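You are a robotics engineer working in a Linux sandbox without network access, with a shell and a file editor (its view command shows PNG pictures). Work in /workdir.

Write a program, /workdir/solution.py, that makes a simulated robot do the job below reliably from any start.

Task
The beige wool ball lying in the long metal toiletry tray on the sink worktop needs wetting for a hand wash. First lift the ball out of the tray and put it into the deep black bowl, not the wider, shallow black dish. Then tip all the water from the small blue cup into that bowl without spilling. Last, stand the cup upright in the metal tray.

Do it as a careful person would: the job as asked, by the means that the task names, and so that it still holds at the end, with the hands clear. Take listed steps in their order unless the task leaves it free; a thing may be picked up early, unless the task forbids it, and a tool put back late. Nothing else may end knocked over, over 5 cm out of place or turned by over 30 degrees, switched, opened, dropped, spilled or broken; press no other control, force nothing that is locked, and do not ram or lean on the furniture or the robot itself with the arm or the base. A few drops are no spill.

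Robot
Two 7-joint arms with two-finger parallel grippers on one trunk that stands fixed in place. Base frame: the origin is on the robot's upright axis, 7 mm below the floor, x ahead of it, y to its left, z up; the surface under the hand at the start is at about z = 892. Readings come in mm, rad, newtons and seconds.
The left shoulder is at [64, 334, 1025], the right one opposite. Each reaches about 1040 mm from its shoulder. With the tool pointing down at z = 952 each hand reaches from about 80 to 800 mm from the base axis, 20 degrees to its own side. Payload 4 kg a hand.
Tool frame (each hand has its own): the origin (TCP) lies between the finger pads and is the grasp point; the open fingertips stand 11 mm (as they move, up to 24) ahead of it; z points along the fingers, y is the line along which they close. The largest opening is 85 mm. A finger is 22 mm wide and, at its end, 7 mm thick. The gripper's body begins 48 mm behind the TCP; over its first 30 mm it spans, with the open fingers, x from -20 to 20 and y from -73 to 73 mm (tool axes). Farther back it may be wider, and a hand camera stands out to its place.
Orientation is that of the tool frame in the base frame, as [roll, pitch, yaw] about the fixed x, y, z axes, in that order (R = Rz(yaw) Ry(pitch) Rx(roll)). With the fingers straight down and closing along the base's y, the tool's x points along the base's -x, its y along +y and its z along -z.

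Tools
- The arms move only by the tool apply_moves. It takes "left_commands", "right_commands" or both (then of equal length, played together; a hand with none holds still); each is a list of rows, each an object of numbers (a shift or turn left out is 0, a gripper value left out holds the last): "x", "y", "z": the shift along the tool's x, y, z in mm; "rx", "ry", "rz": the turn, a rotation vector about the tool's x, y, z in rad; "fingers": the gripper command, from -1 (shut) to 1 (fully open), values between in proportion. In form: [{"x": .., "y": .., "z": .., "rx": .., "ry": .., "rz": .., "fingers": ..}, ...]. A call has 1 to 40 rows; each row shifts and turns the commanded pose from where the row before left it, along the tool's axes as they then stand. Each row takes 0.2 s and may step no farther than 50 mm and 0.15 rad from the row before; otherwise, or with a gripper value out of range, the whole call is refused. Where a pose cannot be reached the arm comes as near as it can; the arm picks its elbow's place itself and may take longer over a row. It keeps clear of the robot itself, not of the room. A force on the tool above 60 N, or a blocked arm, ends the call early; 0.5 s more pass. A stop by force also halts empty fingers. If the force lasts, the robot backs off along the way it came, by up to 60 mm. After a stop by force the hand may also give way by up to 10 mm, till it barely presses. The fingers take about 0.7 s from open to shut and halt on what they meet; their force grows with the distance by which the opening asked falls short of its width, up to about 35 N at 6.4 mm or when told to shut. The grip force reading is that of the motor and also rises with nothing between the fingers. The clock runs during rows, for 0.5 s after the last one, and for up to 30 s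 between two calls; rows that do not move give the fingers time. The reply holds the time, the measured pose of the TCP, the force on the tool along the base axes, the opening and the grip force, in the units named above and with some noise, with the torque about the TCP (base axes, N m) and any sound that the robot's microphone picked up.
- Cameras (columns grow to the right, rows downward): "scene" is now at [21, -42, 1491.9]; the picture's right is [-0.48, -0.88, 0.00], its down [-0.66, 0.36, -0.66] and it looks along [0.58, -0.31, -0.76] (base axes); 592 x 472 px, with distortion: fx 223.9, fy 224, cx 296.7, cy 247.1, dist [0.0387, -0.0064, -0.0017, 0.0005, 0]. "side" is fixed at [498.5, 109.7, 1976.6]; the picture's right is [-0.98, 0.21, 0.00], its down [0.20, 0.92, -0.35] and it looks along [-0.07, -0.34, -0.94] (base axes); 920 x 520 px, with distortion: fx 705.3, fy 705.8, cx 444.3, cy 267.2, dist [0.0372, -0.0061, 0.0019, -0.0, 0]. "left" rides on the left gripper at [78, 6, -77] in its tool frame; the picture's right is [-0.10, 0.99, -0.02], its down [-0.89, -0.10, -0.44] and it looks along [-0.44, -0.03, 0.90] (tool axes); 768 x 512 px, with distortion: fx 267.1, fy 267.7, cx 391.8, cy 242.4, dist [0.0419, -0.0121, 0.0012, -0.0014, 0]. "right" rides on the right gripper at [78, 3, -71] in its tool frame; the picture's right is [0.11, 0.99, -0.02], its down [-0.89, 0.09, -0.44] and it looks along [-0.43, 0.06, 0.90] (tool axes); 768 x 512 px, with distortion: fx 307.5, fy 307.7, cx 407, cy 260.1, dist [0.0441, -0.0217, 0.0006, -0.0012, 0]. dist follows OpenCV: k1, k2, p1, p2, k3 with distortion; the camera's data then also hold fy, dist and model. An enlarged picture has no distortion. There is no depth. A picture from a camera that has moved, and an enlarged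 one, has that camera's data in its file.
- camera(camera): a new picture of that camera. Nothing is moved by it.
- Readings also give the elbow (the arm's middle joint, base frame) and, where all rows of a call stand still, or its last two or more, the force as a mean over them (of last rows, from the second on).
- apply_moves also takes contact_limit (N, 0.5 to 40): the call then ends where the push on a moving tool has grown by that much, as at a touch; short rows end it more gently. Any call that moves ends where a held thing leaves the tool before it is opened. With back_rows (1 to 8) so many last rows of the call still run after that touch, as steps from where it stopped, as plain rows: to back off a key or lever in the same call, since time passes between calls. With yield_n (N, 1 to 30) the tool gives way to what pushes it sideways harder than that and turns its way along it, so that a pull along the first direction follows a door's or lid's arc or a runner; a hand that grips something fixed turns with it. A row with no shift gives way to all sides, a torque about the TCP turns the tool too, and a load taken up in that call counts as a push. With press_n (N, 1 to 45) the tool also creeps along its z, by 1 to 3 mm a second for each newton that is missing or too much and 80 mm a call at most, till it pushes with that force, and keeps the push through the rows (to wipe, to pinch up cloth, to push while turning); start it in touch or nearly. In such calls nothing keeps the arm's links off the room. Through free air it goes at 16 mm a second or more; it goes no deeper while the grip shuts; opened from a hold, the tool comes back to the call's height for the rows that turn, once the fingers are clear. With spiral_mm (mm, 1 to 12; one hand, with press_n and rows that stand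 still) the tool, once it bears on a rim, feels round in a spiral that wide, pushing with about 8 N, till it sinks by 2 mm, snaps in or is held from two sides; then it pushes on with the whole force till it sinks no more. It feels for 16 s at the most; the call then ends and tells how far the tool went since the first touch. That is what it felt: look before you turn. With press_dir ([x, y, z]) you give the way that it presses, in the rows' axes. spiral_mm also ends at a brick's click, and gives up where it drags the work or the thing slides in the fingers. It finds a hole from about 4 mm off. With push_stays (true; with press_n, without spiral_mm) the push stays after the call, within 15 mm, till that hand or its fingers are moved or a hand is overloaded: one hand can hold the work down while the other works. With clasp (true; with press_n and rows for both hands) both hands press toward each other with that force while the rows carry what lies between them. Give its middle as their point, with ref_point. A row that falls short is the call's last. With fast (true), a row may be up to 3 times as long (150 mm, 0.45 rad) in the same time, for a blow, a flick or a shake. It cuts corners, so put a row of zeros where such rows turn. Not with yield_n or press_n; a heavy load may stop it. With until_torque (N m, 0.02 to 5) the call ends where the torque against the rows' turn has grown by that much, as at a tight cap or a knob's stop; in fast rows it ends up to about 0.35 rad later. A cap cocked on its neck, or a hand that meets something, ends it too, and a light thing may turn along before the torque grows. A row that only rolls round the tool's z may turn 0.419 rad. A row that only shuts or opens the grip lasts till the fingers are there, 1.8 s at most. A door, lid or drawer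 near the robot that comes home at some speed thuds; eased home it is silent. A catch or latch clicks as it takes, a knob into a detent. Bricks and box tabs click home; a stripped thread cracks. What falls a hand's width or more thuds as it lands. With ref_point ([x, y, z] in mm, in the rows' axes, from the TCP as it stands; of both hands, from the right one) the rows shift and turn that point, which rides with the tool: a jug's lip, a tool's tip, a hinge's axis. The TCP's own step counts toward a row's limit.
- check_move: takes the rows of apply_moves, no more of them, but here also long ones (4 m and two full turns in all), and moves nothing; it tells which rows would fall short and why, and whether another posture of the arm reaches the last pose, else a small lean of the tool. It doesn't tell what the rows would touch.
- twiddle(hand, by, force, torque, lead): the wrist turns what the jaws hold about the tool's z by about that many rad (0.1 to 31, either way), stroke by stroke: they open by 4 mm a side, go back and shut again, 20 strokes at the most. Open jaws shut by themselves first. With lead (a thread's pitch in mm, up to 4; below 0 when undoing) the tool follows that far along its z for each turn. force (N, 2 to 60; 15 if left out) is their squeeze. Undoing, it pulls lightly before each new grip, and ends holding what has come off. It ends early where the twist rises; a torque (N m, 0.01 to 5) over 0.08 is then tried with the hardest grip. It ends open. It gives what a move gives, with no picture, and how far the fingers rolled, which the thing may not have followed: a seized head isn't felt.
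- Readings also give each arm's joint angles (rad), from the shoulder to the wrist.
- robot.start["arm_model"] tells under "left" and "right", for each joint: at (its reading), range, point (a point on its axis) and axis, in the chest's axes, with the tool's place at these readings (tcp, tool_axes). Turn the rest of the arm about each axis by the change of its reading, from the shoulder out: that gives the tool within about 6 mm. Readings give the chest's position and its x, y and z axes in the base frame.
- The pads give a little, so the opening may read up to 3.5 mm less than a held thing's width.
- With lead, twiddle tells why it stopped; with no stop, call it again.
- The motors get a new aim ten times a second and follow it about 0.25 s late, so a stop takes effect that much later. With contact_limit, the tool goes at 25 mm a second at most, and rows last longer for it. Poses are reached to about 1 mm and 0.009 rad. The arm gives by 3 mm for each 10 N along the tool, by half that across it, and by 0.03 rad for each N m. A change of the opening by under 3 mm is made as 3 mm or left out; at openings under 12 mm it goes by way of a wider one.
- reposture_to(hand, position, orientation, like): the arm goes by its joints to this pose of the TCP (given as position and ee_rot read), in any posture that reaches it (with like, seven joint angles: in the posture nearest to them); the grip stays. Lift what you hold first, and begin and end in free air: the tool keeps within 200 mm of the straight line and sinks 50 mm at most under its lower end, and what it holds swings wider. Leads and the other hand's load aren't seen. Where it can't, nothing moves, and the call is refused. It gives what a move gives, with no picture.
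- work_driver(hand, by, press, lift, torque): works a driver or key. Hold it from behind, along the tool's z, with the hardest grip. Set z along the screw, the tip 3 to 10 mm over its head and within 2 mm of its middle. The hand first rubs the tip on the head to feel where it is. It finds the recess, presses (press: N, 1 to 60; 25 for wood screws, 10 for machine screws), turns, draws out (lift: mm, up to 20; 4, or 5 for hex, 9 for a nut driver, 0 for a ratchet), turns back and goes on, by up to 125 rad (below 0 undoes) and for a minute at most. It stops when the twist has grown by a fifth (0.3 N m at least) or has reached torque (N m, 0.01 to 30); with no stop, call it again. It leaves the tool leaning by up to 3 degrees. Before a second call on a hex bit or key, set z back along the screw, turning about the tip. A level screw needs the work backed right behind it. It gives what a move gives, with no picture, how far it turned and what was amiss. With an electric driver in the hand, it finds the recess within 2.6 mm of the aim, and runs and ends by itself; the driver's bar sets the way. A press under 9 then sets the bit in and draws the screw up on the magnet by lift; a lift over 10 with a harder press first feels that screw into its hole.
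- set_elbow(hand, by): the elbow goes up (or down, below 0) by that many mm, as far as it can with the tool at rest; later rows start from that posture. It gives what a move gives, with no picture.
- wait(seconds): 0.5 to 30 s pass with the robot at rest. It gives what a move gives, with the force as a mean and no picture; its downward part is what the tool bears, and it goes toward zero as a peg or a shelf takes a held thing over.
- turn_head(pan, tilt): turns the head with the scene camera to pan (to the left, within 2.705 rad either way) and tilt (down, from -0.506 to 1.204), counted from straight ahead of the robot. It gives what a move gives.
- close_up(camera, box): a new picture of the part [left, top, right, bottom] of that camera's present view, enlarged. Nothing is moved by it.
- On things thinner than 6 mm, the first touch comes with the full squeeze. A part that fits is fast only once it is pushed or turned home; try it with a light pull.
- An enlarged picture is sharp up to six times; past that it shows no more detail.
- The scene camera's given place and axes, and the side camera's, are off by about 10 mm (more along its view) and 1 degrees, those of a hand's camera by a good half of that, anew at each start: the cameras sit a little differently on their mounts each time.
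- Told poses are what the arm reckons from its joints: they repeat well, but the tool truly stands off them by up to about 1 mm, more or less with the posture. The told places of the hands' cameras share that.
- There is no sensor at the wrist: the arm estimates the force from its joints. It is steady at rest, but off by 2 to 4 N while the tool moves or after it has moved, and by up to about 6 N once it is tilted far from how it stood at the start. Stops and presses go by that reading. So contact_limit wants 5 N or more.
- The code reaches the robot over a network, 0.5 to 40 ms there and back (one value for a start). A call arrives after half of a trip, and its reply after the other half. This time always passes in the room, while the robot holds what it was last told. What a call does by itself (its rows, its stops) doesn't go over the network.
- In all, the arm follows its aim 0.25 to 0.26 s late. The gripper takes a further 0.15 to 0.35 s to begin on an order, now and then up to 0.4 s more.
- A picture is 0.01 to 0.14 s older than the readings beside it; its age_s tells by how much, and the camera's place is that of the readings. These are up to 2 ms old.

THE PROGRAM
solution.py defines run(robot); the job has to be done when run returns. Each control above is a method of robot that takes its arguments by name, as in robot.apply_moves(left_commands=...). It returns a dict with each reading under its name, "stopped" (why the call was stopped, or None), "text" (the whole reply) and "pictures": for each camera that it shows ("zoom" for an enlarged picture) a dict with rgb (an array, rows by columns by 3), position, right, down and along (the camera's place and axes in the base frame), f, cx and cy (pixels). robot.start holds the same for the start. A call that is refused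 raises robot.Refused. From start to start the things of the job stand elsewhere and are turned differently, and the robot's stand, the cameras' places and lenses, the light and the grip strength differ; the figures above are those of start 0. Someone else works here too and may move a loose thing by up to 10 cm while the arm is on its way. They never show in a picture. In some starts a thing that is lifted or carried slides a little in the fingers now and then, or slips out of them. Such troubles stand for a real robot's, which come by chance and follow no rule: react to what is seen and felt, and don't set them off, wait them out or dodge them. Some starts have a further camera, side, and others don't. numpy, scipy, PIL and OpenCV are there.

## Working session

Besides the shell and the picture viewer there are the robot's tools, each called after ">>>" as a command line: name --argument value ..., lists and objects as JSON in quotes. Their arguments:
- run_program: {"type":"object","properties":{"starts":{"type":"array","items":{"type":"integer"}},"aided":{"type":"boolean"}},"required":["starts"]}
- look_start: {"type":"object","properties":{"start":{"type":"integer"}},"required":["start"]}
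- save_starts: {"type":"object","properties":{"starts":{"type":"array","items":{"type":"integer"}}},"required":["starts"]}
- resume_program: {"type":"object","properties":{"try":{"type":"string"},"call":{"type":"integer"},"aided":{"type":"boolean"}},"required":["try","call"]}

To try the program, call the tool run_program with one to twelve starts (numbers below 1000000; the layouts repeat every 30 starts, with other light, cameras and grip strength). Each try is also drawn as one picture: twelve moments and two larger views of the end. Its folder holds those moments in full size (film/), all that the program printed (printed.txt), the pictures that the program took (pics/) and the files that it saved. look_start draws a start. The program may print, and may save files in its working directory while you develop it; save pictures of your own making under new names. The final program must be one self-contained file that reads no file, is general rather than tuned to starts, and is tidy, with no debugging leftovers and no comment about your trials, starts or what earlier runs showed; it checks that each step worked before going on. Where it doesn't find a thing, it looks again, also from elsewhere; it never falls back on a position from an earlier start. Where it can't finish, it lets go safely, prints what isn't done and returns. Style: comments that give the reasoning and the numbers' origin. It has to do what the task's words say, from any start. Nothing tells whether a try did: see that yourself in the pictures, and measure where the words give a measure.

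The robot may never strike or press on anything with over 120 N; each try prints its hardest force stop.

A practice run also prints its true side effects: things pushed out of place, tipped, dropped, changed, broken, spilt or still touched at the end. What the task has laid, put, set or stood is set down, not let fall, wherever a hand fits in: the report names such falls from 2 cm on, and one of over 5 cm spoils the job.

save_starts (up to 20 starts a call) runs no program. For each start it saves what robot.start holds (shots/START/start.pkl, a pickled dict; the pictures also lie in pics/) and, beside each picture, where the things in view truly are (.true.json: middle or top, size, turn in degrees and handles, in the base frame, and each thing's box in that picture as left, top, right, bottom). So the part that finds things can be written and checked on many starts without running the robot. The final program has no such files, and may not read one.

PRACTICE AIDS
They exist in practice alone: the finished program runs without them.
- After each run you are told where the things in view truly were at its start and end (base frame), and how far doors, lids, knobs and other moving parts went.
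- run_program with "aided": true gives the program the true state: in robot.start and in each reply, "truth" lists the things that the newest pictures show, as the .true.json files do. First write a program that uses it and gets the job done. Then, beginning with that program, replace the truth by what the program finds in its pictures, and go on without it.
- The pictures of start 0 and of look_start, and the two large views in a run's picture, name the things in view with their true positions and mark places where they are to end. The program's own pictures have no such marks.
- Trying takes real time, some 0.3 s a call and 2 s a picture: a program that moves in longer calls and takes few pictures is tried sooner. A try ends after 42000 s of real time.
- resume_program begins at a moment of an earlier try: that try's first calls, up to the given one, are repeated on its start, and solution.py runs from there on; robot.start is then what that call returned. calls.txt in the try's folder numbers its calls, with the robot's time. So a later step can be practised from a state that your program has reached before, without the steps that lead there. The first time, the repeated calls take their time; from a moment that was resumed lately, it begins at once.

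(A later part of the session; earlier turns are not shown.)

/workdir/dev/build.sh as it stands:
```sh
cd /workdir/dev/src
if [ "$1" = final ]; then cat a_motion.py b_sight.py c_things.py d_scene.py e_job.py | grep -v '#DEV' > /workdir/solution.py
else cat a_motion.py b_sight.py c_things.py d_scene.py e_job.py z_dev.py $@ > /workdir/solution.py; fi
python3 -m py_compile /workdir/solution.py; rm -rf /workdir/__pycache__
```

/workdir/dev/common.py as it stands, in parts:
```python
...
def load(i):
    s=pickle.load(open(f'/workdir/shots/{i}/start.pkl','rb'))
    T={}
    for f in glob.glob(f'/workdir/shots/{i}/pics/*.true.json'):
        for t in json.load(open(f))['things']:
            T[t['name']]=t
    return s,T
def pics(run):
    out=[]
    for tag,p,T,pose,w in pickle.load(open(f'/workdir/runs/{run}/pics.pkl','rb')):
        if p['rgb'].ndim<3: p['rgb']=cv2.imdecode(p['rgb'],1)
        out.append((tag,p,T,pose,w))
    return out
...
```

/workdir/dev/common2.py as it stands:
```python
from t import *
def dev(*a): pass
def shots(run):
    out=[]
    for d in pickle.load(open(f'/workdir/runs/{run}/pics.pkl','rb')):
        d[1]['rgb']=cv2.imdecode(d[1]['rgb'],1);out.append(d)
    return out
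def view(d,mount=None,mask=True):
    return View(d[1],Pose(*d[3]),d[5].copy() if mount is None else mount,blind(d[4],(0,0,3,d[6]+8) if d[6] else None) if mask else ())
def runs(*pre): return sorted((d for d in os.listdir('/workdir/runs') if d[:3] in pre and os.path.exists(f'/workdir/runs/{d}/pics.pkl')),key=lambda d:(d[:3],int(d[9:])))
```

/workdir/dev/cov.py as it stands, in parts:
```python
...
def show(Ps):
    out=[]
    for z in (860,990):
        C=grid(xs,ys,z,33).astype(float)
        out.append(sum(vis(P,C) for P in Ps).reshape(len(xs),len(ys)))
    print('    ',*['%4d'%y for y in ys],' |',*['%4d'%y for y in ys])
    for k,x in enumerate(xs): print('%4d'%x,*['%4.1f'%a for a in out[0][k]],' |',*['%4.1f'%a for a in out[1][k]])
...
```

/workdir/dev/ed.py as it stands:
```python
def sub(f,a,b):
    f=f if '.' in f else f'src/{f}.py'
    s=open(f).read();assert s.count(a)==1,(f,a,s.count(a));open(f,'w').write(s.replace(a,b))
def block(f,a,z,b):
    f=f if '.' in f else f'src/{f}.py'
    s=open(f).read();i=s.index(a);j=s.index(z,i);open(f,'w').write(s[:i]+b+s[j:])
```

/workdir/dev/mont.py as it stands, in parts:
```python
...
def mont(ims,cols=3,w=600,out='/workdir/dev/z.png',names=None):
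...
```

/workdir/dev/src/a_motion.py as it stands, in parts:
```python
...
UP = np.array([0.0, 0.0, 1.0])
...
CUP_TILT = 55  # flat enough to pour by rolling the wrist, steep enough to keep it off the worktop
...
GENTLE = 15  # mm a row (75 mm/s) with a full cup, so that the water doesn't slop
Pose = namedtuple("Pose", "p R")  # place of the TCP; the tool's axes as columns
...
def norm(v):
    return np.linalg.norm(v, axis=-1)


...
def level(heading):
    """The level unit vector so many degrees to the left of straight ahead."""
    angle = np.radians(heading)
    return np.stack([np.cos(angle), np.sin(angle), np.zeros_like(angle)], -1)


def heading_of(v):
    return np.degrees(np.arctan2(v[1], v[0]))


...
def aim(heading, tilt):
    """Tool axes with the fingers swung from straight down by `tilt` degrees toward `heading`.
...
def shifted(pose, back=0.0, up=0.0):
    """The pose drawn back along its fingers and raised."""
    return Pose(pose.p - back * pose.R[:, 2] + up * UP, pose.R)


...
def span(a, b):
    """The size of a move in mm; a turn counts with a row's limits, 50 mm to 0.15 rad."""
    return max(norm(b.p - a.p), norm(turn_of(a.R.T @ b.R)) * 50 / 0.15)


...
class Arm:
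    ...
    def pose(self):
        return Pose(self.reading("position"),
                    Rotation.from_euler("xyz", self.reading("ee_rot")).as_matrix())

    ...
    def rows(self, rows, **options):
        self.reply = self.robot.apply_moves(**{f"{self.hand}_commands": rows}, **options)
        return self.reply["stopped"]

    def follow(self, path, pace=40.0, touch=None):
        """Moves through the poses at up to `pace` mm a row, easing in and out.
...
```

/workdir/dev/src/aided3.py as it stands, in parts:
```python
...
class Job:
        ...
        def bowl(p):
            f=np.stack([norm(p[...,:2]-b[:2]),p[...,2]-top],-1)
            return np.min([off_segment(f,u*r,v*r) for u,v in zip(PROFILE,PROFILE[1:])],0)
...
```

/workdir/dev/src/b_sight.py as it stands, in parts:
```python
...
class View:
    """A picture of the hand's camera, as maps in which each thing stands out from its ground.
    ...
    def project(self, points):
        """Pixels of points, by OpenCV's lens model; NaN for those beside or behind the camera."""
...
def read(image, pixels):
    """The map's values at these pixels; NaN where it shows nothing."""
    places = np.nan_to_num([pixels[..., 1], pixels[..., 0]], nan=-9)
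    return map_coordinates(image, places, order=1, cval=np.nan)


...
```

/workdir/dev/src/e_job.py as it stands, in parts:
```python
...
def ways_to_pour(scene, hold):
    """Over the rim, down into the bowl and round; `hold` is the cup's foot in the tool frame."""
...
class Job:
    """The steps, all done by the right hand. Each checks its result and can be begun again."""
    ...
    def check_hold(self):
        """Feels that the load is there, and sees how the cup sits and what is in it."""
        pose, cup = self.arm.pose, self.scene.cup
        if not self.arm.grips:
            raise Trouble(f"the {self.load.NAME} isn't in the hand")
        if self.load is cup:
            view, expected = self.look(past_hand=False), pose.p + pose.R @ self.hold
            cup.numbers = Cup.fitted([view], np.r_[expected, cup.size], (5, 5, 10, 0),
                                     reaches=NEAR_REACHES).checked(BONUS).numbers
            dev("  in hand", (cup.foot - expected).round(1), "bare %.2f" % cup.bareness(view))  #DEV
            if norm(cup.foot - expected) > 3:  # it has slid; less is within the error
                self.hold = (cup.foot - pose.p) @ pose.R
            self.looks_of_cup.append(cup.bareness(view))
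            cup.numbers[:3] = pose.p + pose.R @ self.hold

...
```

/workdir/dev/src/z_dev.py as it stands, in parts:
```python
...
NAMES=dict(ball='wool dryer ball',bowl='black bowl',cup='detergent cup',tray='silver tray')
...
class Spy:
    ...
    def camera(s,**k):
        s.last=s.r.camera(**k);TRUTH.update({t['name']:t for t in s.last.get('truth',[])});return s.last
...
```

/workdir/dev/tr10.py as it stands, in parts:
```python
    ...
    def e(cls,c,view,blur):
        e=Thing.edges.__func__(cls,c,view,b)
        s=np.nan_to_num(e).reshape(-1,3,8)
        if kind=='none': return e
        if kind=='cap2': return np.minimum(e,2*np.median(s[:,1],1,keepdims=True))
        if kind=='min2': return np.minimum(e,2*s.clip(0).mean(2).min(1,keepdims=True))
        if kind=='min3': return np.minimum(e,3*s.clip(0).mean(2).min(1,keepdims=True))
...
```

```bash
cd /workdir/runs; grep -H -B1 "   down" 040*/log.txt | cut -c1-150; sed -n 14,80p 040_start8/log.txt | cut -c1-210; grep -H "drop inside" 0[234]*/log.txt | sed 's/_start/ /;s/.log.txt:   drop inside beside//' | tr '\n' ';'; cd ../dev; python3 - <<'E'
from common2 import *
D=shots('040_start8')[10:];mont([show(d[1]['rgb']) for d in D[:12]],3,640,names=[f'{k+10} '+d[0] for k,d in enumerate(D)])
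E
```

```text
040_start0/log.txt-11 move_ball 70.2 w 39.7 20.7 F [ 1.2  2.7 -0.3] p [ 409. -264.  935.]
040_start0/log.txt:   down [-0.   0.2 -0.5] ball rel [0.3 0.5 5.3] over floor 4.077925309437546
--
040_start3/log.txt-11 move_ball 69.0 w 42.0 25.6 F [-1.7 -0.1  1.3] p [ 538. -429.  996.]
040_start3/log.txt:   down [-0.3  0.3 -0.2] ball rel [-0.3  0.4  6.6] over floor 3.2626842372432066
--
040_start303/log.txt-11 move_ball 73.8 w 42.5 23.0 F [ 2.3  0.  -0.1] p [ 552. -426.  996.]
040_start303/log.txt:   down [-0.7 -0.6  0.8] ball rel [-0.   0.2  5.1] over floor 5.633764183036192
--
040_start313/log.txt-11 move_ball 69.8 w 40.0 18.1 F [ 0.7 -1.3  0.2] p [ 456. -229.  931.]
040_start313/log.txt:   down [0.2 0.6 0.5] ball rel [ 6.2  0.4 -2.8] over floor 15.116820807938211
--
040_start36/log.txt-11 move_ball 69.2 w 42.8 22.4 F [-2.4 -1.9 -1.9] p [ 582. -361. 1022.]
040_start36/log.txt:   down [ 0.5 -0.6  0.1] ball rel [-0.7  0.9  1.2] over floor 8.229670481945504
--
040_start4/log.txt-11 move_ball 66.7 w 38.9 17.9 F [-2.3  0.  -0.1] p [ 444. -299.  927.]
040_start4/log.txt:   down [0.1 0.5 0.2] ball rel [-1.6 -0.5  5.4] over floor 3.580041002980124
--
040_start6/log.txt-11 move_ball 70.1 w 44.7 20.4 F [ 0.1 -0.5  0.9] p [ 582. -360. 1022.]
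040_start6/log.txt:   down [ 0.5  0.5 -0.1] ball rel [-0.6  0.1  6.8] over floor 3.0014584999197496
--
040_start8/log.txt-11 move_ball 66.7 w 43.2 20.2 F [ 1.3  2.5 -0.7] p [ 578. -163. 1020.]
040_start8/log.txt:   down [-0.2 -0.3 -0. ] ball rel [-0.4  0.3  6.4] over floor 3.3538499455179362
== survey True t 32.4 cpu 10.2 top 971.7879528688761
   ball [876.5 -67.5 975.3  36.9] 0.85 [ 3.5 -0.5 -1.9] bowl [ 563.9 -137.6  971.8   99.3] 0.78 [ 0.9  0.4 -0.5] cup [ 347.3 -123.5  971.8   36.9] 0.95 [ 0.3  0.5 -0.8] tray [ 900.2 -143.9  971.8  301.4   97.1]
  plan: #67 of 23/96 cost 0.3 head -10 tilt 45 room [ 85.  27.  57. 103. 257. 180. 139.] play 0.46 miss 0.0 travel 1.6
7 move_ball.pick_up.approach 45.6 w 85.2 0.1 F [-0.2  3.5 -0.5] p [ 828.  -58. 1132.]
  track ball stayed 0.90 [-2.2 -1.6  0.   0. ] moved 0.90 [-2.2 -1.6  0.   0. ] false 0.43 err [ 3.  -0.8 -1.9]
  plan: #0 of 1/1 cost 0.1 head -10 tilt 45 room [ 84.  26.  57. 103. 265. 325. 140.] play 0.47 miss 0.0 travel 0.4
8 move_ball.pick_up 47.4 w 85.2 0.0 F [0.6 1.8 0.1] p [ 842.  -62. 1064.]
  track ball stayed 0.93 [-1.7 -1.2  0.   0. ] moved 0.93 [-1.7 -1.2  0.   0. ] false 0.31 err [ 2.  -1.5 -1.9]
  plan: #174 of 116/288 cost 1.9 head -60 tilt 36 room [ 14.  42. 107. 141. 227. 181.] play 0.20 miss 0.0 travel 2.1
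9 move_ball.approach 60.6 w 43.2 19.9 F [ 0.7  1.7 -2.9] p [ 514.  -54. 1130.]
  track bowl stayed 0.93 [0.  0.2 0.  0. ] moved 0.93 [0.  0.2 0.  0. ] false 0.21 err [ 0.4  0.2 -0.1]
  plan: #30 of 29/36 cost 1.6 head -60 tilt 36 room [ 14.  88. 337. 157. 227. 180.] play 0.20 miss 0.0 travel 0.7
10 move_ball.mind_bowl 63.0 w 43.2 20.7 F [ 0.4  2.5 -0.3] p [ 553. -121. 1084.]
  track bowl stayed 0.84 [ 0.7 -0.9  0.   0. ] moved 0.84 [ 0.7 -0.9  0.   0. ] false 0.19
11 move_ball 66.7 w 43.2 20.2 F [ 1.3  2.5 -0.7] p [ 578. -163. 1020.]
   down [-0.2 -0.3 -0. ] ball rel [-0.4  0.3  6.4] over floor 3.3538499455179362
12 move_ball 72.7 w 84.9 0.0 F [-0.8  2.3 -0.8] p [ 514.  -52. 1130.]
  track bowl stayed 0.91 [ 0.1 -0.3  0.   0. ] moved 0.91 [ 0.1 -0.3  0.   0. ] false 0.20 err [ 0.4  0.1 -0.1]
  track ball stayed 1.00 [  5.5 -16.2  -1.7   0. ] moved 1.00 [  5.5 -16.3  -1.7   0. ] false 0.36 err [ 0.8 -1.4 -3.4]
== move_ball True t 72.7 cpu 2.6 top 972.2760731332664
  plan: #7 of 8/12 cost 0.7 head -40 tilt 55 room [ 49. 199. 386. 122.  91.  65.] play 0.19 miss 0.0 travel 1.7
13 pour.pick_up.approach 76.1 w 84.9 0.0 F [-0.3  4.6 -0.9] p [ 318. -100. 1129.]
  track cup stayed 0.99 [0.3 0.5 0.  0. ] moved 0.99 [0.3 0.5 0.  0. ] false 0.14 err [ 0.   0.3 -0.4]
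  plan: #0 of 1/1 cost 0.1 head -40 tilt 55 room [ 97. 335. 574. 123.  90.  64.] play 0.27 miss 0.0 travel 0.6
14 pour.pick_up 78.0 w 84.9 0.0 F [-1.   1.3 -3.6] p [ 329. -108. 1040.]
  track cup stayed 0.97 [0.5 0.3 0.  0. ] moved 0.97 [0.5 0.3 0.  0. ] false 0.09 err [ 0.2  0.4 -0.4]
15 pour.pick_up 82.9 w 74.4 34.6 F [0.9 3.7 0.2] p [ 344. -121.  997.]
16 pour.pick_up.check_hold 84.7 w 74.4 35.1 F [-0.3  2.9 -1.9] p [ 344. -120. 1022.]
  in hand [ 0.   0.  -0.6] bare -0.26
  plan: #72 of 48/84 cost -0.8 head -15 tilt 55 room [ 10. 103. 327. 129. 113.  82.] play 0.36 miss 0.0 travel 6.1
17 pour.approach.check_hold 89.9 w 74.4 34.9 F [ 0.   1.8 -2.5] p [ 409.  -96. 1119.]
  in hand [-1.5  0.9  3.5] bare 0.26
18 pour.approach 89.9 w 74.4 34.9 F [ 0.   1.8 -2.5] p [ 409.  -96. 1119.]
  track bowl stayed 0.68 [-1.2 -0.1  0.   0. ] moved 0.68 [-1.2 -0.1  0.   0. ] false 0.21 err [0.5 0.2 0.2]
  plan: #0 of 12/12 cost -0.9 head -15 tilt 46 room [  9.  88. 318. 142. 135. 111.] play 0.57 miss 0.0 travel 5.2
   drop inside beside [-22.  30.  42.]
19 pour.mind_bowl 93.7 w 74.4 34.5 F [ 0.8  2.9 -1.8] p [ 560. -116. 1118.]
  track bowl stayed 0.70 [ 0.9 -0.8  0.   0. ] moved 0.70 [ 0.9 -0.8  0.   0. ] false 0.17
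20 pour.check_hold 110.0 w 73.5 42.2 F [-0.6  1.6 -2.6] p [ 410.  -97. 1119.]
  in hand [-0.7 -0.  -0.2] bare 1.14
== pour True t 110.0 cpu 2.5 top 972.6508416544413
  plan: #5 of 8/13 cost 0.5 head -15 tilt 55 room [ 43.  32.  44. 122. 133.  98.] play 0.57 miss 0.0 travel 2.3
21 stand_cup.approach.check_hold 113.7 w 73.5 41.4 F [ 0.3  2.4 -0.8] p [ 659.   -7. 1123.]
  in hand [-0.8  0.  -0.3] bare 1.26
22 stand_cup.approach 113.7 w 73.5 41.4 F [ 0.3  2.4 -0.8] p [ 659.   -7. 1123.]
  track tray stayed 0.59 [-4.  -1.1  0.9  0.   1.5] moved 0.66 [-3.8 -0.8  0.9  0.   1.1] false 0.42 err [ 2.1 -1.7  2. ]
  plan: #0 of 1/1 cost 0.2 head -15 tilt 55 room [ 46.  32.  44. 125. 197. 134.] play 0.68 miss 0.0 travel 1.1
23 stand_cup.check_hold 119.9 w 73.5 41.9 F [ 0.5  1.7 -0.2] p [ 884.  -69. 1004.]
  in hand [-0.6 -0.2  0.1] bare 1.36
24 stand_cup 124.9 w 85.2 0.0 F [-0.4  2.2 -1.3] p [ 820.  -52. 1112.]
  track cup stayed 0.76 [  1.2  -4.5 -10.5   0. ] moved 0.76 [  1.2  -4.5 -10.5   0. ] false 0.33 err [ 2.7 -5.2 -4.4]
== stand_cup True t 124.9 cpu 0.7 top 972.6508416544413
== step_back True t 127.8 cpu 0.0 top 972.6508416544413
023 0 [ 1. 31. 13.];023 6 [-20.  28.  42.];025 1 [-7. 30. 28.];025 10 [-7. 30. 25.];025 12 [-12.  37.   5.];025 18 [-17.  38.  29.];025 3 [-20.  36.  38.];025 6 [-15.  28.  28.];026 13 [-14.  36.  30.];026 15 [-6. 29. 23.];026 19 [-18.  35.  35.];026 2 [-13.  30.  31.];026 33 [ 1. 29. 16.];026 36 [-3. 33. 22.];026 42 [ 2. 28. 21.];026 8 [-17.  30.  32.];027 11 [-13.  35.  28.];027 14 [-16.  36.  32.];027 16 [-18.  29.  35.];027 17 [-15.  37.  31.];027 30 [-20.  36.  39.];027 32 [-18.  28.  33.];027 4 [-5. 31. 22.];027 5 [-18.  36.  32.];027 7 [-14.  35.  30.];027 9 [-16.  33.  37.];031 129 [-19.  29.  34.];031 61 [-8. 30. 29.];031 63 [ 2. 29. 11.];031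 66 [ 1. 27. 20.];031 70 [-8. 30. 25.];031 72 [-4. 35. 15.];031 75 [-11.  29.  33.];031 78 [ 1. 35. 14.];034 60 [-16.  36.  31.];034 62 [-23.  29.  47.];034 64 [-15.  34.  31.];034 67 [-14.  35.  28.];034 91 [-3. 33. 10.];034 93 [-1. 24. 26.];036 42 [-8. 37. 21.];036 60 [-15.  35.  29.];036 68 [-13.  32.  31.];036 70 [-13.  38.  35.];036 74 [-14.  35.  29.];040 0 [-15.  35.  30.];040 3 [-16.  32.  49.];040 303 [ 5. 23.  8.];040 313 [-12.  30.  36.];040 36 [ 2. 28. 11.];040 4 [-15.  35.  29.];040 6 [ 0. 27. 15.];040 8 [-22.  30.  42.];
```

View /workdir/dev/z.png

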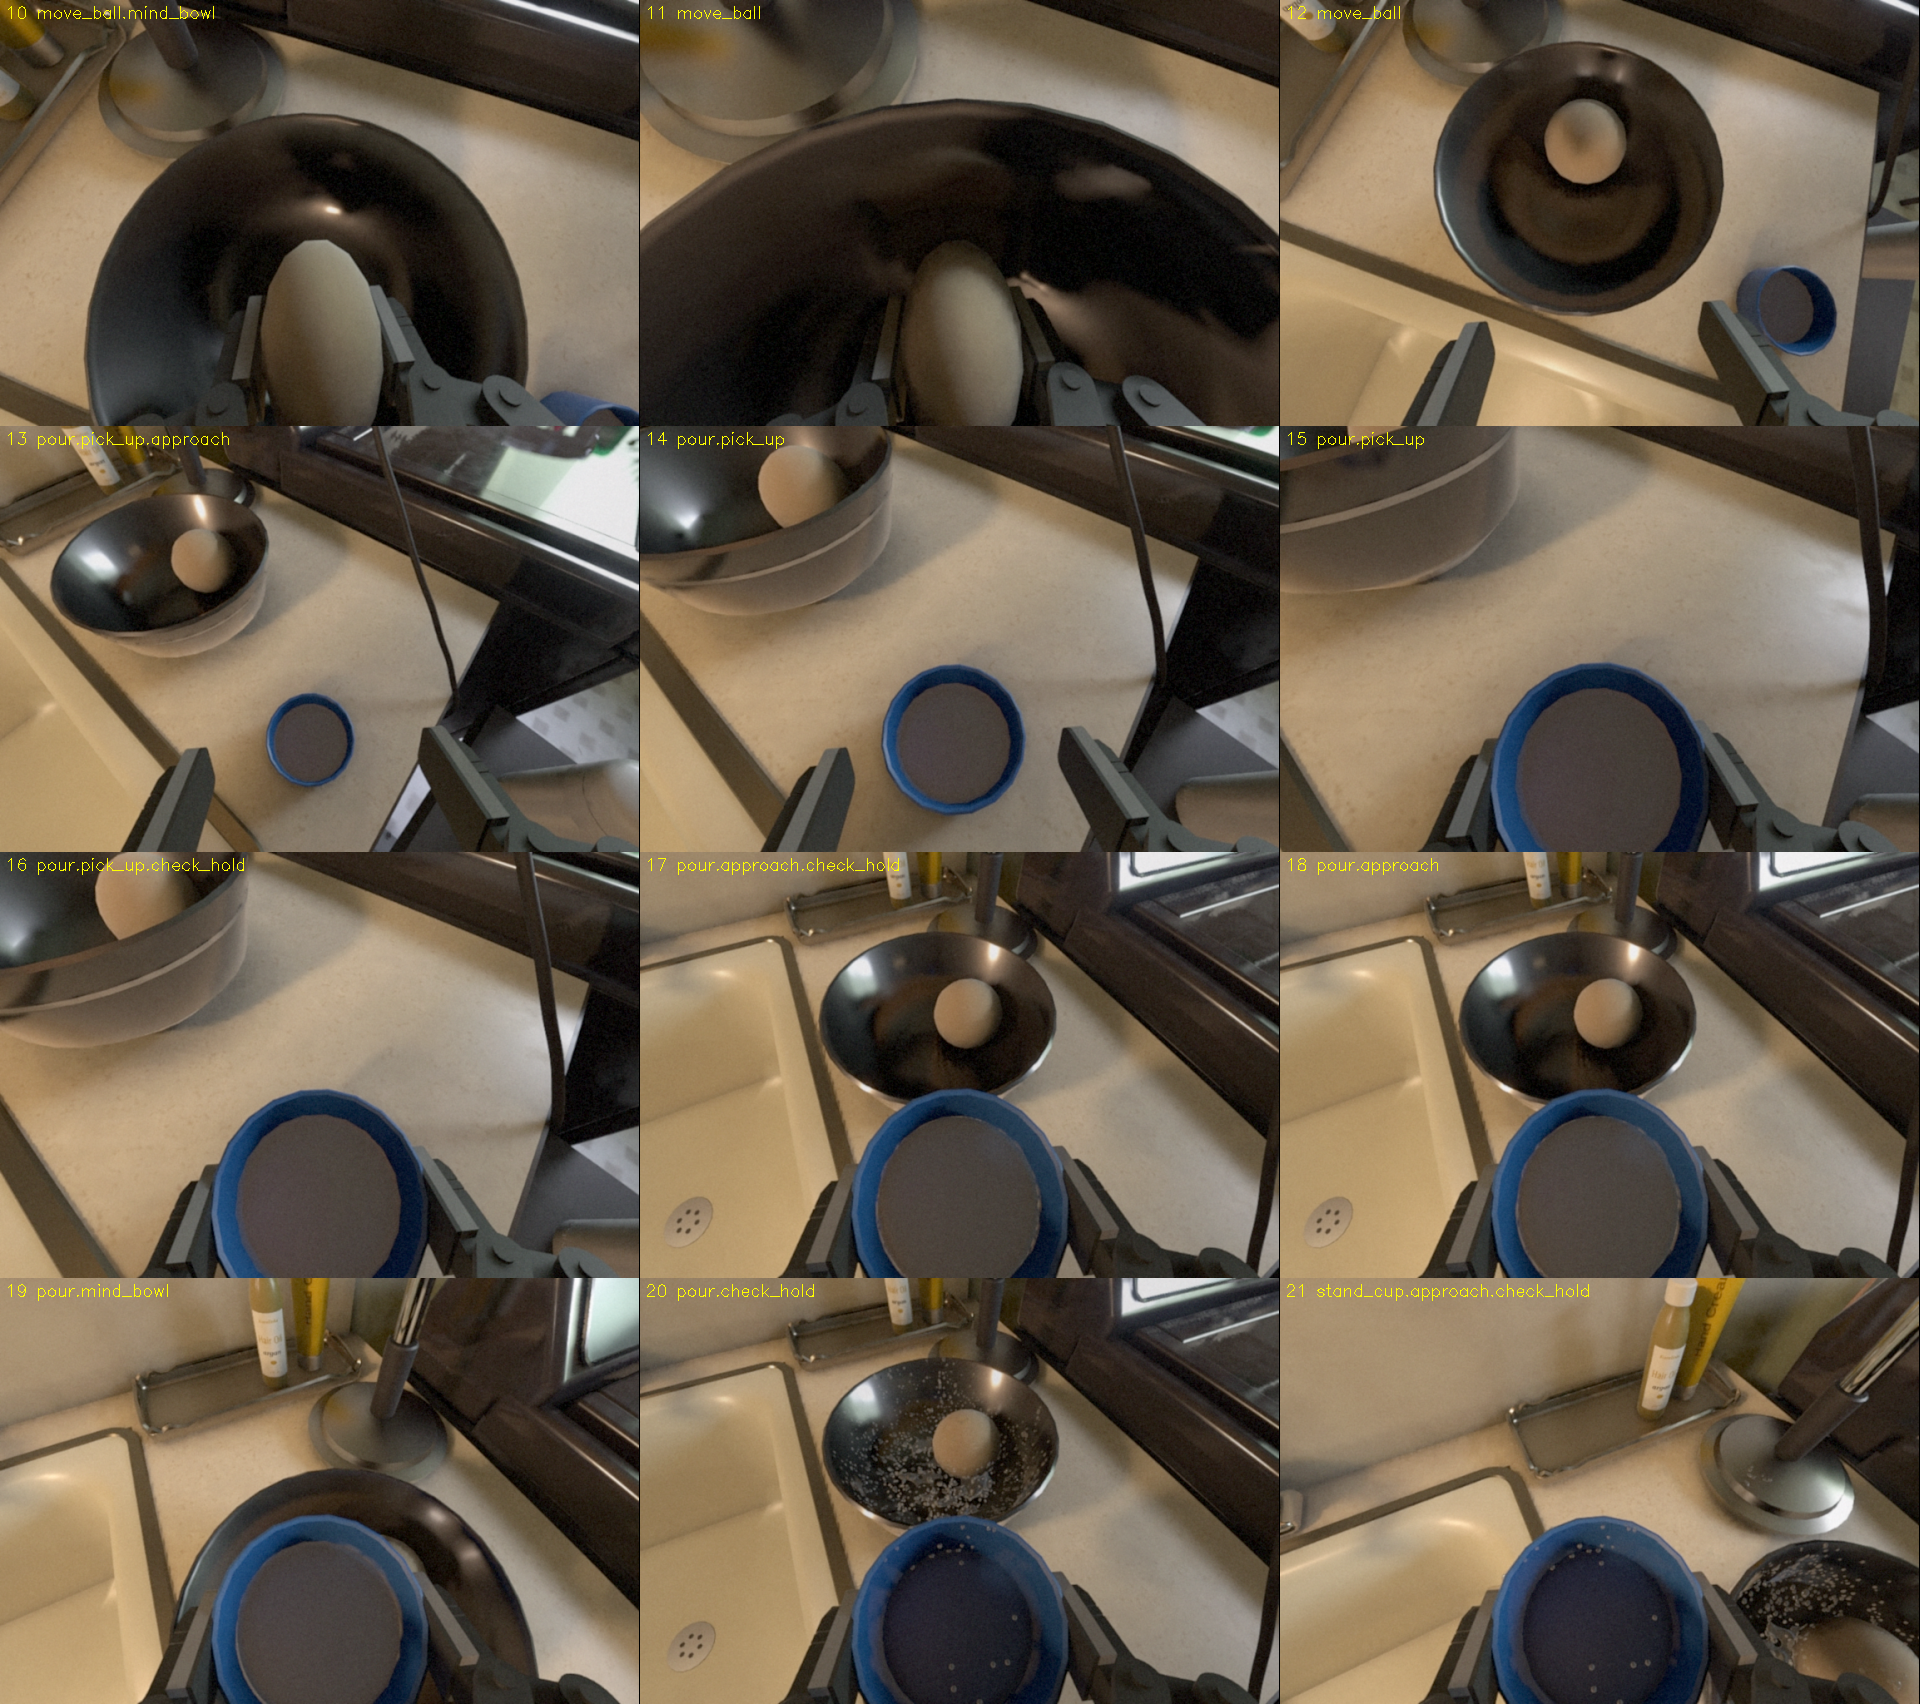

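```bash
cd /workdir/dev; cat src/pourtest.py; sed -n 44,62p ../runs/040_start8/calls.txt | tr '\n' ';'; ls ../runs/040_start8/pics | head -9 | tr '\n' ' '; echo; python3 - <<'E'
from common2 import *
import re
for run in runs('026','027','031','034','036','040'):
    L=open(f'../runs/{run}/log.txt').read()
    D=pickle.load(open(f'/workdir/runs/{run}/pics.pkl','rb'));o=[];h0=None
    for m in re.finditer(r'(\d+) (\S+)check_hold.*\n  in hand \[(.*?)\]',L):
        d=D[int(m[1])];P=Pose(*d[3]);v=np.array(m[3].split(),float);h=np.array(d[2][CUP]['centre'])-P.p
        if 'pick_up' in m[2]: e=D[int(m[1])-1];h0=(np.array(e[2][CUP]['centre'])-e[3][0])@e[3][1]
        t=(h-P.R@h0).round(1)
        if norm(v)>2.5 or norm(t)>2.5: o.append(f"{m[2]} {v} true {t} tilt {d[2][CUP]['tilt']}")
    print(run,'bowl moved',np.subtract(D[-1][2][BOWL]['centre'],D[2][2][BOWL]['centre'])[:2],*o[:4])
E
```

```text
np.set_printoptions(precision=1,suppress=True,linewidth=200)
PROFILE=np.array([(0,0.05),(0.5,0.05),(0.72,0.2),(0.87,0.5),(0.97,0.92),(1.03,0.92),(1.6,0.1)])
def dev(*a):pass
def run(robot):
    arm=Arm(robot,'right');p0=arm.pose
    T={t['name']:t for t in robot.camera(camera='side')['truth']};T.update({t['name']:t for t in robot.camera(camera='right')['truth']})
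    C=lambda n:np.array(T[n]['centre'])
    BALL,BOWL,CUP='wool dryer ball','black bowl','detergent cup'
    top,brim=T[BOWL]['foot_top_z'];RB=np.mean(T[BOWL]['size'][:2])/2;rb=T[BALL]['size'][0]/2;rc=np.mean(T[CUP]['size'][:2])/2;hc=0.89*rc
    b=at_height(C(BOWL),brim)
    def shots():
        for cam in ('side','scene'):
            p=robot.camera(camera=cam)['pictures'][cam];v=np.array([p['right'],p['down'],p['along']])@(C(BOWL)-p['position']);u=v[:2]/v[2]*p['f']+[p['cx'],p['cy']];w=300*p['f']/v[2]
            robot.close_up(camera=cam,box=[int(x) for x in (u[0]-w,u[1]-w*.75,u[0]+w,u[1]+w*.75)])
        return robot.camera(camera='right')
    away=Pose(np.array([400,-20,brim+60]),aim(-30,TILT))
    g=arm.pose;axis=g.R.T@UP;rim=g.R.T@(C(CUP)+hc/2*UP-g.p);rim[1]=0
    arm.follow([Pose(at_height(p0.p,brim+hc+15),p0.R),away],15);arm.rows([{}]*3);shots()
    ring=np.array([level(a) for a in range(0,360,20)])*(rc-1)@g.R+rim
    body=np.vstack([hand_spheres(2*rc),np.c_[np.vstack([ring-2*axis,ring-(hc-2)*axis]),[2]*36]]);mid=rim-hc/2*axis
    spots=np.array([at_height(b,0)+s*RB*level(a) for s in (0.1,0.2,0.3,0.4) for a in range(0,360,30)])
    h=H
    R0=aim(h,TILT);d=level(h+PHI);lip=rim+rc*R0.T@d
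    Rs=turn(np.cross(UP,d)*np.radians(np.arange(0,AMAX+1,5))[:,None])@R0
    Rs=turn(UP*np.radians(h-heading_of(Rs[:,:,2].T))[:,None])@Rs
    P=((body[:,:3]-mid)@Rs.swapaxes(1,2))+spots[:,None,None];r=body[:,3]+6
    rr=norm((P-b)[...,:2]);rr=np.clip(RB,rr-r,rr+r)
    need=top+np.interp(rr/RB,*PROFILE.T)*RB+r
    e=(r+rb)**2-norm((P-C(BALL))[...,:2])**2
    need=np.maximum(need,np.where(e>0,C(BALL)[2]+np.sqrt(np.abs(e)),0))
    M=spots[:,None]+(need-P[...,2]).max(-1)[...,None]*UP
    L=M+Rs@(lip-mid)
    fall=L[:,4:12,2].mean(1)-b[2]
    wall=(RB-norm((L[:,3:]-b)[...,:2])).min(1);free=(norm((L[:,3:13]-C(BALL))[...,:2])-rb).min(1)
    cost=fall/10+(np.maximum(0,WALL-wall)/10)**2+(np.maximum(0,15-free)/10)**2
    i=cost.argmin();L=L[i]
    print((L[:,2]-brim).round(),RB-norm((L-C(BOWL))[:,:2]).round(),(norm((L-C(BALL))[:,:2])-rb).round(),sep='\n')
    path=[Pose(m-R@mid,R) for m,R in zip(M[i],Rs)]
    over=Pose(at_height(path[0].p,brim+hc+15),path[0].R)
    arm.follow([over],15);arm.follow(path[:1],10)
    for a,e,pace in STAGES:
        arm.follow(path[a:e],pace);robot.camera(camera='right')
    arm.rows([{}]*5)
    arm.follow([shifted(p,0,15) for p in path[::-1]]+[over],40)
    arm.follow([away]);arm.rows([{}]*3);T={t['name']:t for t in shots()['truth']}
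44 78.0 s camera;45 81.4 s apply_moves;46 82.9 s apply_moves;47 82.9 s camera;48 84.7 s apply_moves;49 84.7 s camera;50 89.9 s apply_moves;51 89.9 s camera;52 90.0 s camera;53 93.7 s apply_moves;54 93.7 s camera;55 95.7 s apply_moves;56 102.0 s apply_moves;57 103.1 s apply_moves;58 110.0 s apply_moves;59 110.0 s camera;60 110.9 s set_elbow;61 113.7 s apply_moves;62 113.7 s camera;000_left.json 000_left.png 000_right.json 000_right.png 000_scene.json 000_scene.png 000_side.json 000_side.png 009_right.json 
026_start2 bowl moved [0. 0.] pour. [ 0.5 -0.4  4.4] true [1.5 0.4 4.3] tilt 1 stand_cup.approach. [-0.   0.5  0.1] true [1.5 0.6 4.6] tilt 1 stand_cup. [-0.4 -0.   0.3] true [0.9 0.2 5. ] tilt 0
026_start8 bowl moved [0. 0.] pour.approach. [-1.5  0.7  4.1] true [ 0.   0.8 -1. ] tilt 0 stand_cup. [-0.5  0.4  0.8] true [-0.9  2.2 -1. ] tilt 2
026_start13 bowl moved [0. 0.]
026_start15 bowl moved [0. 0.] pour.pick_up. [-1.2 -0.7  3. ] true [-0.6  0.1 -0.7] tilt 1
026_start19 bowl moved [0. 0.] pour.pick_up. [  0.4   0.7 -18.7] true [ -0.2   1.6 -18.7] tilt 0 pour. [-1.   1.6 -3.9] true [-1.6  0.9  0.3] tilt 3 stand_cup.approach. [-1.6 -0.8  3.5] true [-1.6  1.3 -0.2] tilt 3
026_start33 bowl moved [0. 0.] stand_cup. [ 1.5 -0.3 -2.3] true [-0.7  0.4 -0.5] tilt 0
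026_start36 bowl moved [0. 0.] pour.approach. [0.1 0.9 2.9] true [-0.8  1.   2.7] tilt 1 pour. [-0.2  0.2 -0.4] true [-0.4  1.3  2.2] tilt 2 stand_cup.approach. [-0.8  0.2 -0.3] true [-2.2 -0.1  2.4] tilt 1 stand_cup. [-1.2  0.1 -0.2] true [-2.6  0.3  1.8] tilt 5
026_start42 bowl moved [0. 0.] pour.approach. [-1.2 -0.2  3. ] true [-0.2  0.8  0.2] tilt 1 pour. [-0.  -1.4  2.9] true [-0.5 -1.   2.7] tilt 6 stand_cup.approach. [ 0.8  1.3 -3.5] true [ 0.7 -0.8  2.8] tilt 6 stand_cup. [ 1.9 -2.3  2.4] true [ 1.6 -1.6  4.4] tilt 14
027_start4 bowl moved [0. 0.] stand_cup. [ 1.7 -0.2 -2.9] true [ 1.  -0.5  0.6] tilt 0
027_start5 bowl moved [0. 0.]
027_start7 bowl moved [ 0. -1.] pour. [ -0.2  -0.4 -12.2] true [ -0.4  -0.4 -11.2] tilt 3 stand_cup.approach. [-0.2  0.4 -0.1] true [  0.3  -0.9 -11.2] tilt 3 stand_cup. [-2.2  1.3  0.9] true [ -1.5  -0.2 -11.6] tilt 2
027_start9 bowl moved [0. 0.] pour.pick_up. [-1.4 -0.8  2.7] true [-1.   0.5 -0.5] tilt 0 pour. [ 0.4 -0.2  4.9] true [ 0.1 -0.5  3.3] tilt 5 stand_cup.approach. [ 0.2  0.1 -1. ] true [0.5 0.3 3.2] tilt 2 stand_cup. [-0.7  0.4 -0.5] true [-0.8  0.5  3.6] tilt 1
027_start11 bowl moved [0. 0.] pour.approach. [-1.3 -0.3  2.8] true [-0.3  0.6 -0.6] tilt 0
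027_start14 bowl moved [0. 0.] pour.approach. [0.8 0.2 1.1] true [-2.1 -0.8  1.6] tilt 3 pour. [-2.7  2.5  3.7] true [-3.9  1.5  4. ] tilt 3 stand_cup.approach. [ 0.3  0.4 -1.1] true [-4.   0.5  3.4] tilt 4 stand_cup. [-0.4  0.4  0.1] true [-5.   0.   2.3] tilt 4
027_start16 bowl moved [0. 0.]
027_start17 bowl moved [0. 0.]
027_start30 bowl moved [2. 0.] pour. [ 0.1 -0.5  3. ] true [ 1.1 -1.3  1.2] tilt 5 stand_cup.approach. [ 0.7  0.8 -4.6] true [ 0.9 -0.1  1. ] tilt 4 stand_cup. [ 0.7 -1.9  1.8] true [ 0.7 -0.1  1.5] tilt 4
027_start32 bowl moved [0. 0.]
031_start61 bowl moved [0. 0.] stand_cup.pick_up. [ 0.8  0.5 -3. ] true [-0.1 -0.1 -0.2] tilt 0 stand_cup.approach. [-0.6 -0.8  2.4] true [ 0.8  1.3 -0.1] tilt 0 stand_cup.approach. [-0.2 -1.   2.3] true [ 0.8  0.4 -0.2] tilt 0
031_start63 bowl moved [0. 0.]
031_start66 bowl moved [ 0. -1.]
031_start70 bowl moved [0. 0.]
031_start72 bowl moved [0. 0.] pour.approach. [-1.2 -0.4  6.2] true [-0.3 -0.4  2.5] tilt 3 pour. [-0.1  0.9 -0.2] true [0.2 0.8 3.7] tilt 3 stand_cup.approach. [-1.1  0.7 -0.8] true [-0.3  0.9  3.9] tilt 3 stand_cup.approach. [-1.7 -0.9  3.3] true [-0.8 -0.1  0.3] tilt 1
031_start75 bowl moved [0. 0.] stand_cup.pick_up. [-1.3 -0.5  3. ] true [0.1 0.2 0.3] tilt 1 stand_cup.approach. [-0.9 -0.7  2.6] true [0.5 0.8 0.7] tilt 1 stand_cup.pick_up. [-1.3 -0.4  2.4] true [ 0.1 -0.3  0.1] tilt 1 stand_cup.approach. [-0.9 -1.1  2.2] true [ 1.1  0.1 -0.1] tilt 1
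031_start78 bowl moved [0. 0.]
031_start129 bowl moved [0. 0.]
034_start60 bowl moved [0. 0.] pour. [0.2 2.2 2.3] true [-1.1  1.1  4.3] tilt 6 stand_cup.approach.approach. [ 0.2 -0.  -0.7] true [-1.8  0.9  4.5] tilt 6 stand_cup.approach.approach. [ 0.2  0.3 -0.8] true [-1.4  0.8  4.8] tilt 6 stand_cup. [ 0.4 -1.6  1.3] true [-1.2  1.   4.9] tilt 6
034_start62 bowl moved [0. 0.] stand_cup. [ 2.7 -1.1 -0.5] true [ 1.2 -0.5  1.4] tilt 3
034_start64 bowl moved [0. 0.]
034_start67 bowl moved [0. 0.] pour.approach.approach. [-3.   3.   4.3] true [-3.1  3.2  4.8] tilt 6 pour.approach.approach. [-0.2 -0.2  0.1] true [-3.2  1.8  5.4] tilt 6 pour. [-0.4  0.   0.1] true [-4.3  2.1  6. ] tilt 9 stand_cup.approach.approach. [-1.3  0.1  1. ] true [-5.3  2.   7.1] tilt 12
034_start91 bowl moved [0. 1.]
034_start93 bowl moved [0. 0.] pour.approach.approach. [-0.2  1.5  4.8] true [0.2 0.1 0.4] tilt 0
036_start42 bowl moved [0. 0.] pour.approach. [-1.9  0.4  5.1] true [-0.4  1.7  2.5] tilt 4 pour. [-0.5  1.9  0.8] true [-0.4  2.2  4.1] tilt 11 stand_cup.approach. [-2.6  1.4  0.7] true [-2.5  1.2  3.6] tilt 11 stand_cup. [ 0.3 -0.4  0.6] true [-2.6  1.   3.6] tilt 10
036_start60 bowl moved [0. 0.] pour. [ 2.7 -1.1 -2.1] true [ 0.7 -0.4  0.1] tilt 0 stand_cup.approach. [-1.9  0.3  1.9] true [ 0.5 -0.1  0.3] tilt 1
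036_start68 bowl moved [0. 0.] pour.pick_up. [-1.4 -0.9  3.2] true [ 0.1 -0.2  0.2] tilt 0 stand_cup. [  1.2  -0.3 -18.4] true [  1.7  -0.5 -20.2] tilt 0
036_start70 bowl moved [0. 0.] stand_cup. [ 1.9 -0.8 -3.2] true [-0.7  1.1 -0.7] tilt 0
036_start74 bowl moved [0. 0.] pour.approach. [ 0.3  2.  -2.4] true [-0.1  0.6  1.3] tilt 1 pour. [-0.2 -0.2  1. ] true [-1.   1.7  2.3] tilt 3 stand_cup.approach. [-3.3  0.2  4.3] true [-2.2  2.   4. ] tilt 5 stand_cup. [-0.1 -0.4  1. ] true [-2.7  2.5  3.7] tilt 5
040_start0 bowl moved [0. 0.]
040_start3 bowl moved [0. 0.]
040_start4 bowl moved [0. 0.]
040_start6 bowl moved [0. 0.] pour.pick_up. [  1.4  -2.1 -16.9] true [  1.7  -1.8 -16.1] tilt 1 stand_cup. [-2.1  0.6  3. ] true [-2.3  0.7  2.8] tilt 4
040_start8 bowl moved [ 0. -2.] pour.approach. [-1.5  0.9  3.5] true [ 0.   1.  -1.8] tilt 1 stand_cup.approach. [-0.8  0.  -0.3] true [-0.9  1.5 -2.4] tilt 0 stand_cup. [-0.6 -0.2  0.1] true [-0.3  1.2 -3. ] tilt 0
040_start36 bowl moved [0. 0.] pour.pick_up. [ -0.6   0.3 -17.2] true [  0.    0.5 -16.3] tilt 2 pour.approach. [-1.1 -0.4  3.9] true [1.1 0.6 0.8] tilt 0 stand_cup.approach. [-0.9 -0.3  2.7] true [-0.5  0.6  4. ] tilt 1 stand_cup. [-0.7  0.   3. ] true [-0.9  0.8  3.4] tilt 2
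040_start303 bowl moved [0. 0.]
040_start313 bowl moved [0. 0.]
```

```bash
cd /workdir/dev; python3 - <<'E'
from ed import *
sub('e_job',"""            if norm(cup.foot - expected) > 3:  # it has slid; less is within the error
""","""            # Less is within the error. Taken for higher than it is, the cup would scrape the bowl.
            if norm(cup.foot - expected - 2 * UP) > 5:
""")
E
cat > src/pourtest2.py <<'E'


def from_truth(job):
    S=job.scene;T={}
    for c in ('scene','right'): T.update({t['name']:t for t in job.robot.camera(camera=c)['truth']})
    S.top=T[NAMES['bowl']]['foot_top_z'][0]
    for C in (Cup,Bowl,Ball):
        t=T[NAMES[C.NAME]];r=np.mean(t['size'][:2])/2;setattr(S,C.NAME,C(np.r_[t['centre'][:2],S.top if C is Bowl else t['centre'][2]-C.HEIGHT*r/2,r],[]))
    job.hold=(S.cup.foot-job.arm.pose.p)@job.arm.pose.R
def shots(job,tag):
    arm,S=job.arm,job.scene;o=[]
    arm.follow([Pose(S.bowl.mouth+150*UP-150*level(-45),aim(-45,CUP_TILT))],GENTLE);arm.rows([{}]*2)
    p=job.robot.camera(camera='right')['pictures']['right'];o.append(p)
    u=View(p,arm.pose,np.zeros(6)).project(S.bowl.foot)
    for i,j in itertools.product((-1,0),(-1,0)):
        x,y=u+(i*190,j*150+15);o.append(job.robot.close_up(camera='right',box=[int(a) for a in (x,y,x+190,y+150)])['pictures']['zoom'])
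    pickle.dump((o,S.bowl.numbers),open(tag+'.pkl','wb'))
def run(robot):
    job=Job(robot);arm,S=job.arm,job.scene;from_truth(job);h=round(heading_of(arm.pose.R[:,2]));here=arm.pose
    shots(job,'before');arm.follow([here],GENTLE)
    _,(stop,over,*poses)=min(((c,w) for c,w in ways_to_pour(S,job.hold) if span(here,w[0])<25),key=lambda a:a[0])
    print(INFO[tuple(poses[0].p)])
    arm.follow([stop,over],GENTLE);arm.follow(poses[:1],GENTLE)
    tip(job,poses)
    arm.follow([shifted(pose,up=15) for pose in poses[::-1]]+[over,stop],48)
    robot.camera(camera='right');shots(job,'after')
def tip(job,poses):
    job.arm.follow(poses[1:],45);job.arm.rows([{}]*3)
E
bash build.sh pourtest2.py
```

```text
(no output)
```

>>> resume_program --try "040_start8" --call 52 --aided true

```text
start 8: the program ran to its end; ended at 122 s after 23 calls; force stops 0; side effects: detergent cup is still touched; something was spilt; picture: runs/041_start8/film.png
truly, at the start (base frame, mm): wool dryer ball middle [873.0, -67.0, 1013.0], turned 66.0 degrees; black bowl middle [563.0, -138.0, 1018.0], turned -174.0 degrees; detergent cup middle [347.0, -124.0, 989.0], turned 165.0 degrees; silver tray middle [896.0, -143.0, 982.0], turned -173.0 degrees; hair dryer cord middle [397.0, -284.0, 999.0]; hair drawer middle [491.0, -201.0, 835.0], slid to 0.0 (shut 0.0, open 393.0); hair dryer stand middle [749.0, -241.0, 1273.0], turned -174.0 degrees; faucet spout middle [806.0, 329.0, 1080.0], turned to 0.0 degrees (shut -40.0, open 40.0)
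truly, at the end (base frame, mm): wool dryer ball middle [577.0, -173.0, 1015.0], turned 19.0 degrees; black bowl middle [562.0, -137.0, 1018.0], turned -172.0 degrees; detergent cup middle [459.0, -34.0, 1204.0], turned 163.0 degrees; silver tray middle [896.0, -143.0, 982.0], turned -173.0 degrees; hair dryer cord middle [397.0, -284.0, 999.0]; hair dryer stand middle [749.0, -241.0, 1273.0], turned -174.0 degrees; hair drawer middle [491.0, -201.0, 835.0], slid to 0.0 (shut 0.0, open 393.0)
truly, parts that move: hair drawer slides from 0 (shut) to 393 (open) mm: 0 at the start, 0 to 0 on the way, 0 at the end; faucet spout turns from -40 (shut) to 40 (open) degrees: 0 at the start, 0 to 0 on the way, 0 at the end; cold tap turns from 0 (shut) to 120 (open) degrees: 0 at the start, 0 to 0 on the way, 0 at the end
[-15.  33.  44.]
```

```bash
cd /workdir/dev; cat > sp.py <<'E'
from common2 import *
def ortho(o,B,z=0,half=220,k=3):
    g=np.arange(-half,half,1/k);P=np.stack([B[0]-g[:,None]+0*g,B[1]-g+0*g[:,None],np.full((len(g),len(g)),B[2]+z)],-1)
    out=np.zeros(P.shape,np.uint8)
    for p in o:
        v=View(p,None,np.zeros(6));u=np.nan_to_num(v.project(P),nan=-9).astype(np.float32);h,w=p['rgb'].shape[:2]
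        m=(u[...,0]>=0)&(u[...,1]>=0)&(u[...,0]<w-1)&(u[...,1]<h-1);out[m]=cv2.remap(p['rgb'],u[...,0],u[...,1],cv2.INTER_LINEAR)[m]
    return out[...,::-1]
def pair(run):
    return [ortho(*pickle.load(open(f'/workdir/runs/{run}/{t}.pkl','rb'))) for t in('before','after')]
if __name__=='__main__':
    a,b=pair(sys.argv[1]);cv2.imwrite('z.png',b)
E
python3 sp.py 041_start8
```

```text
(no output)
```

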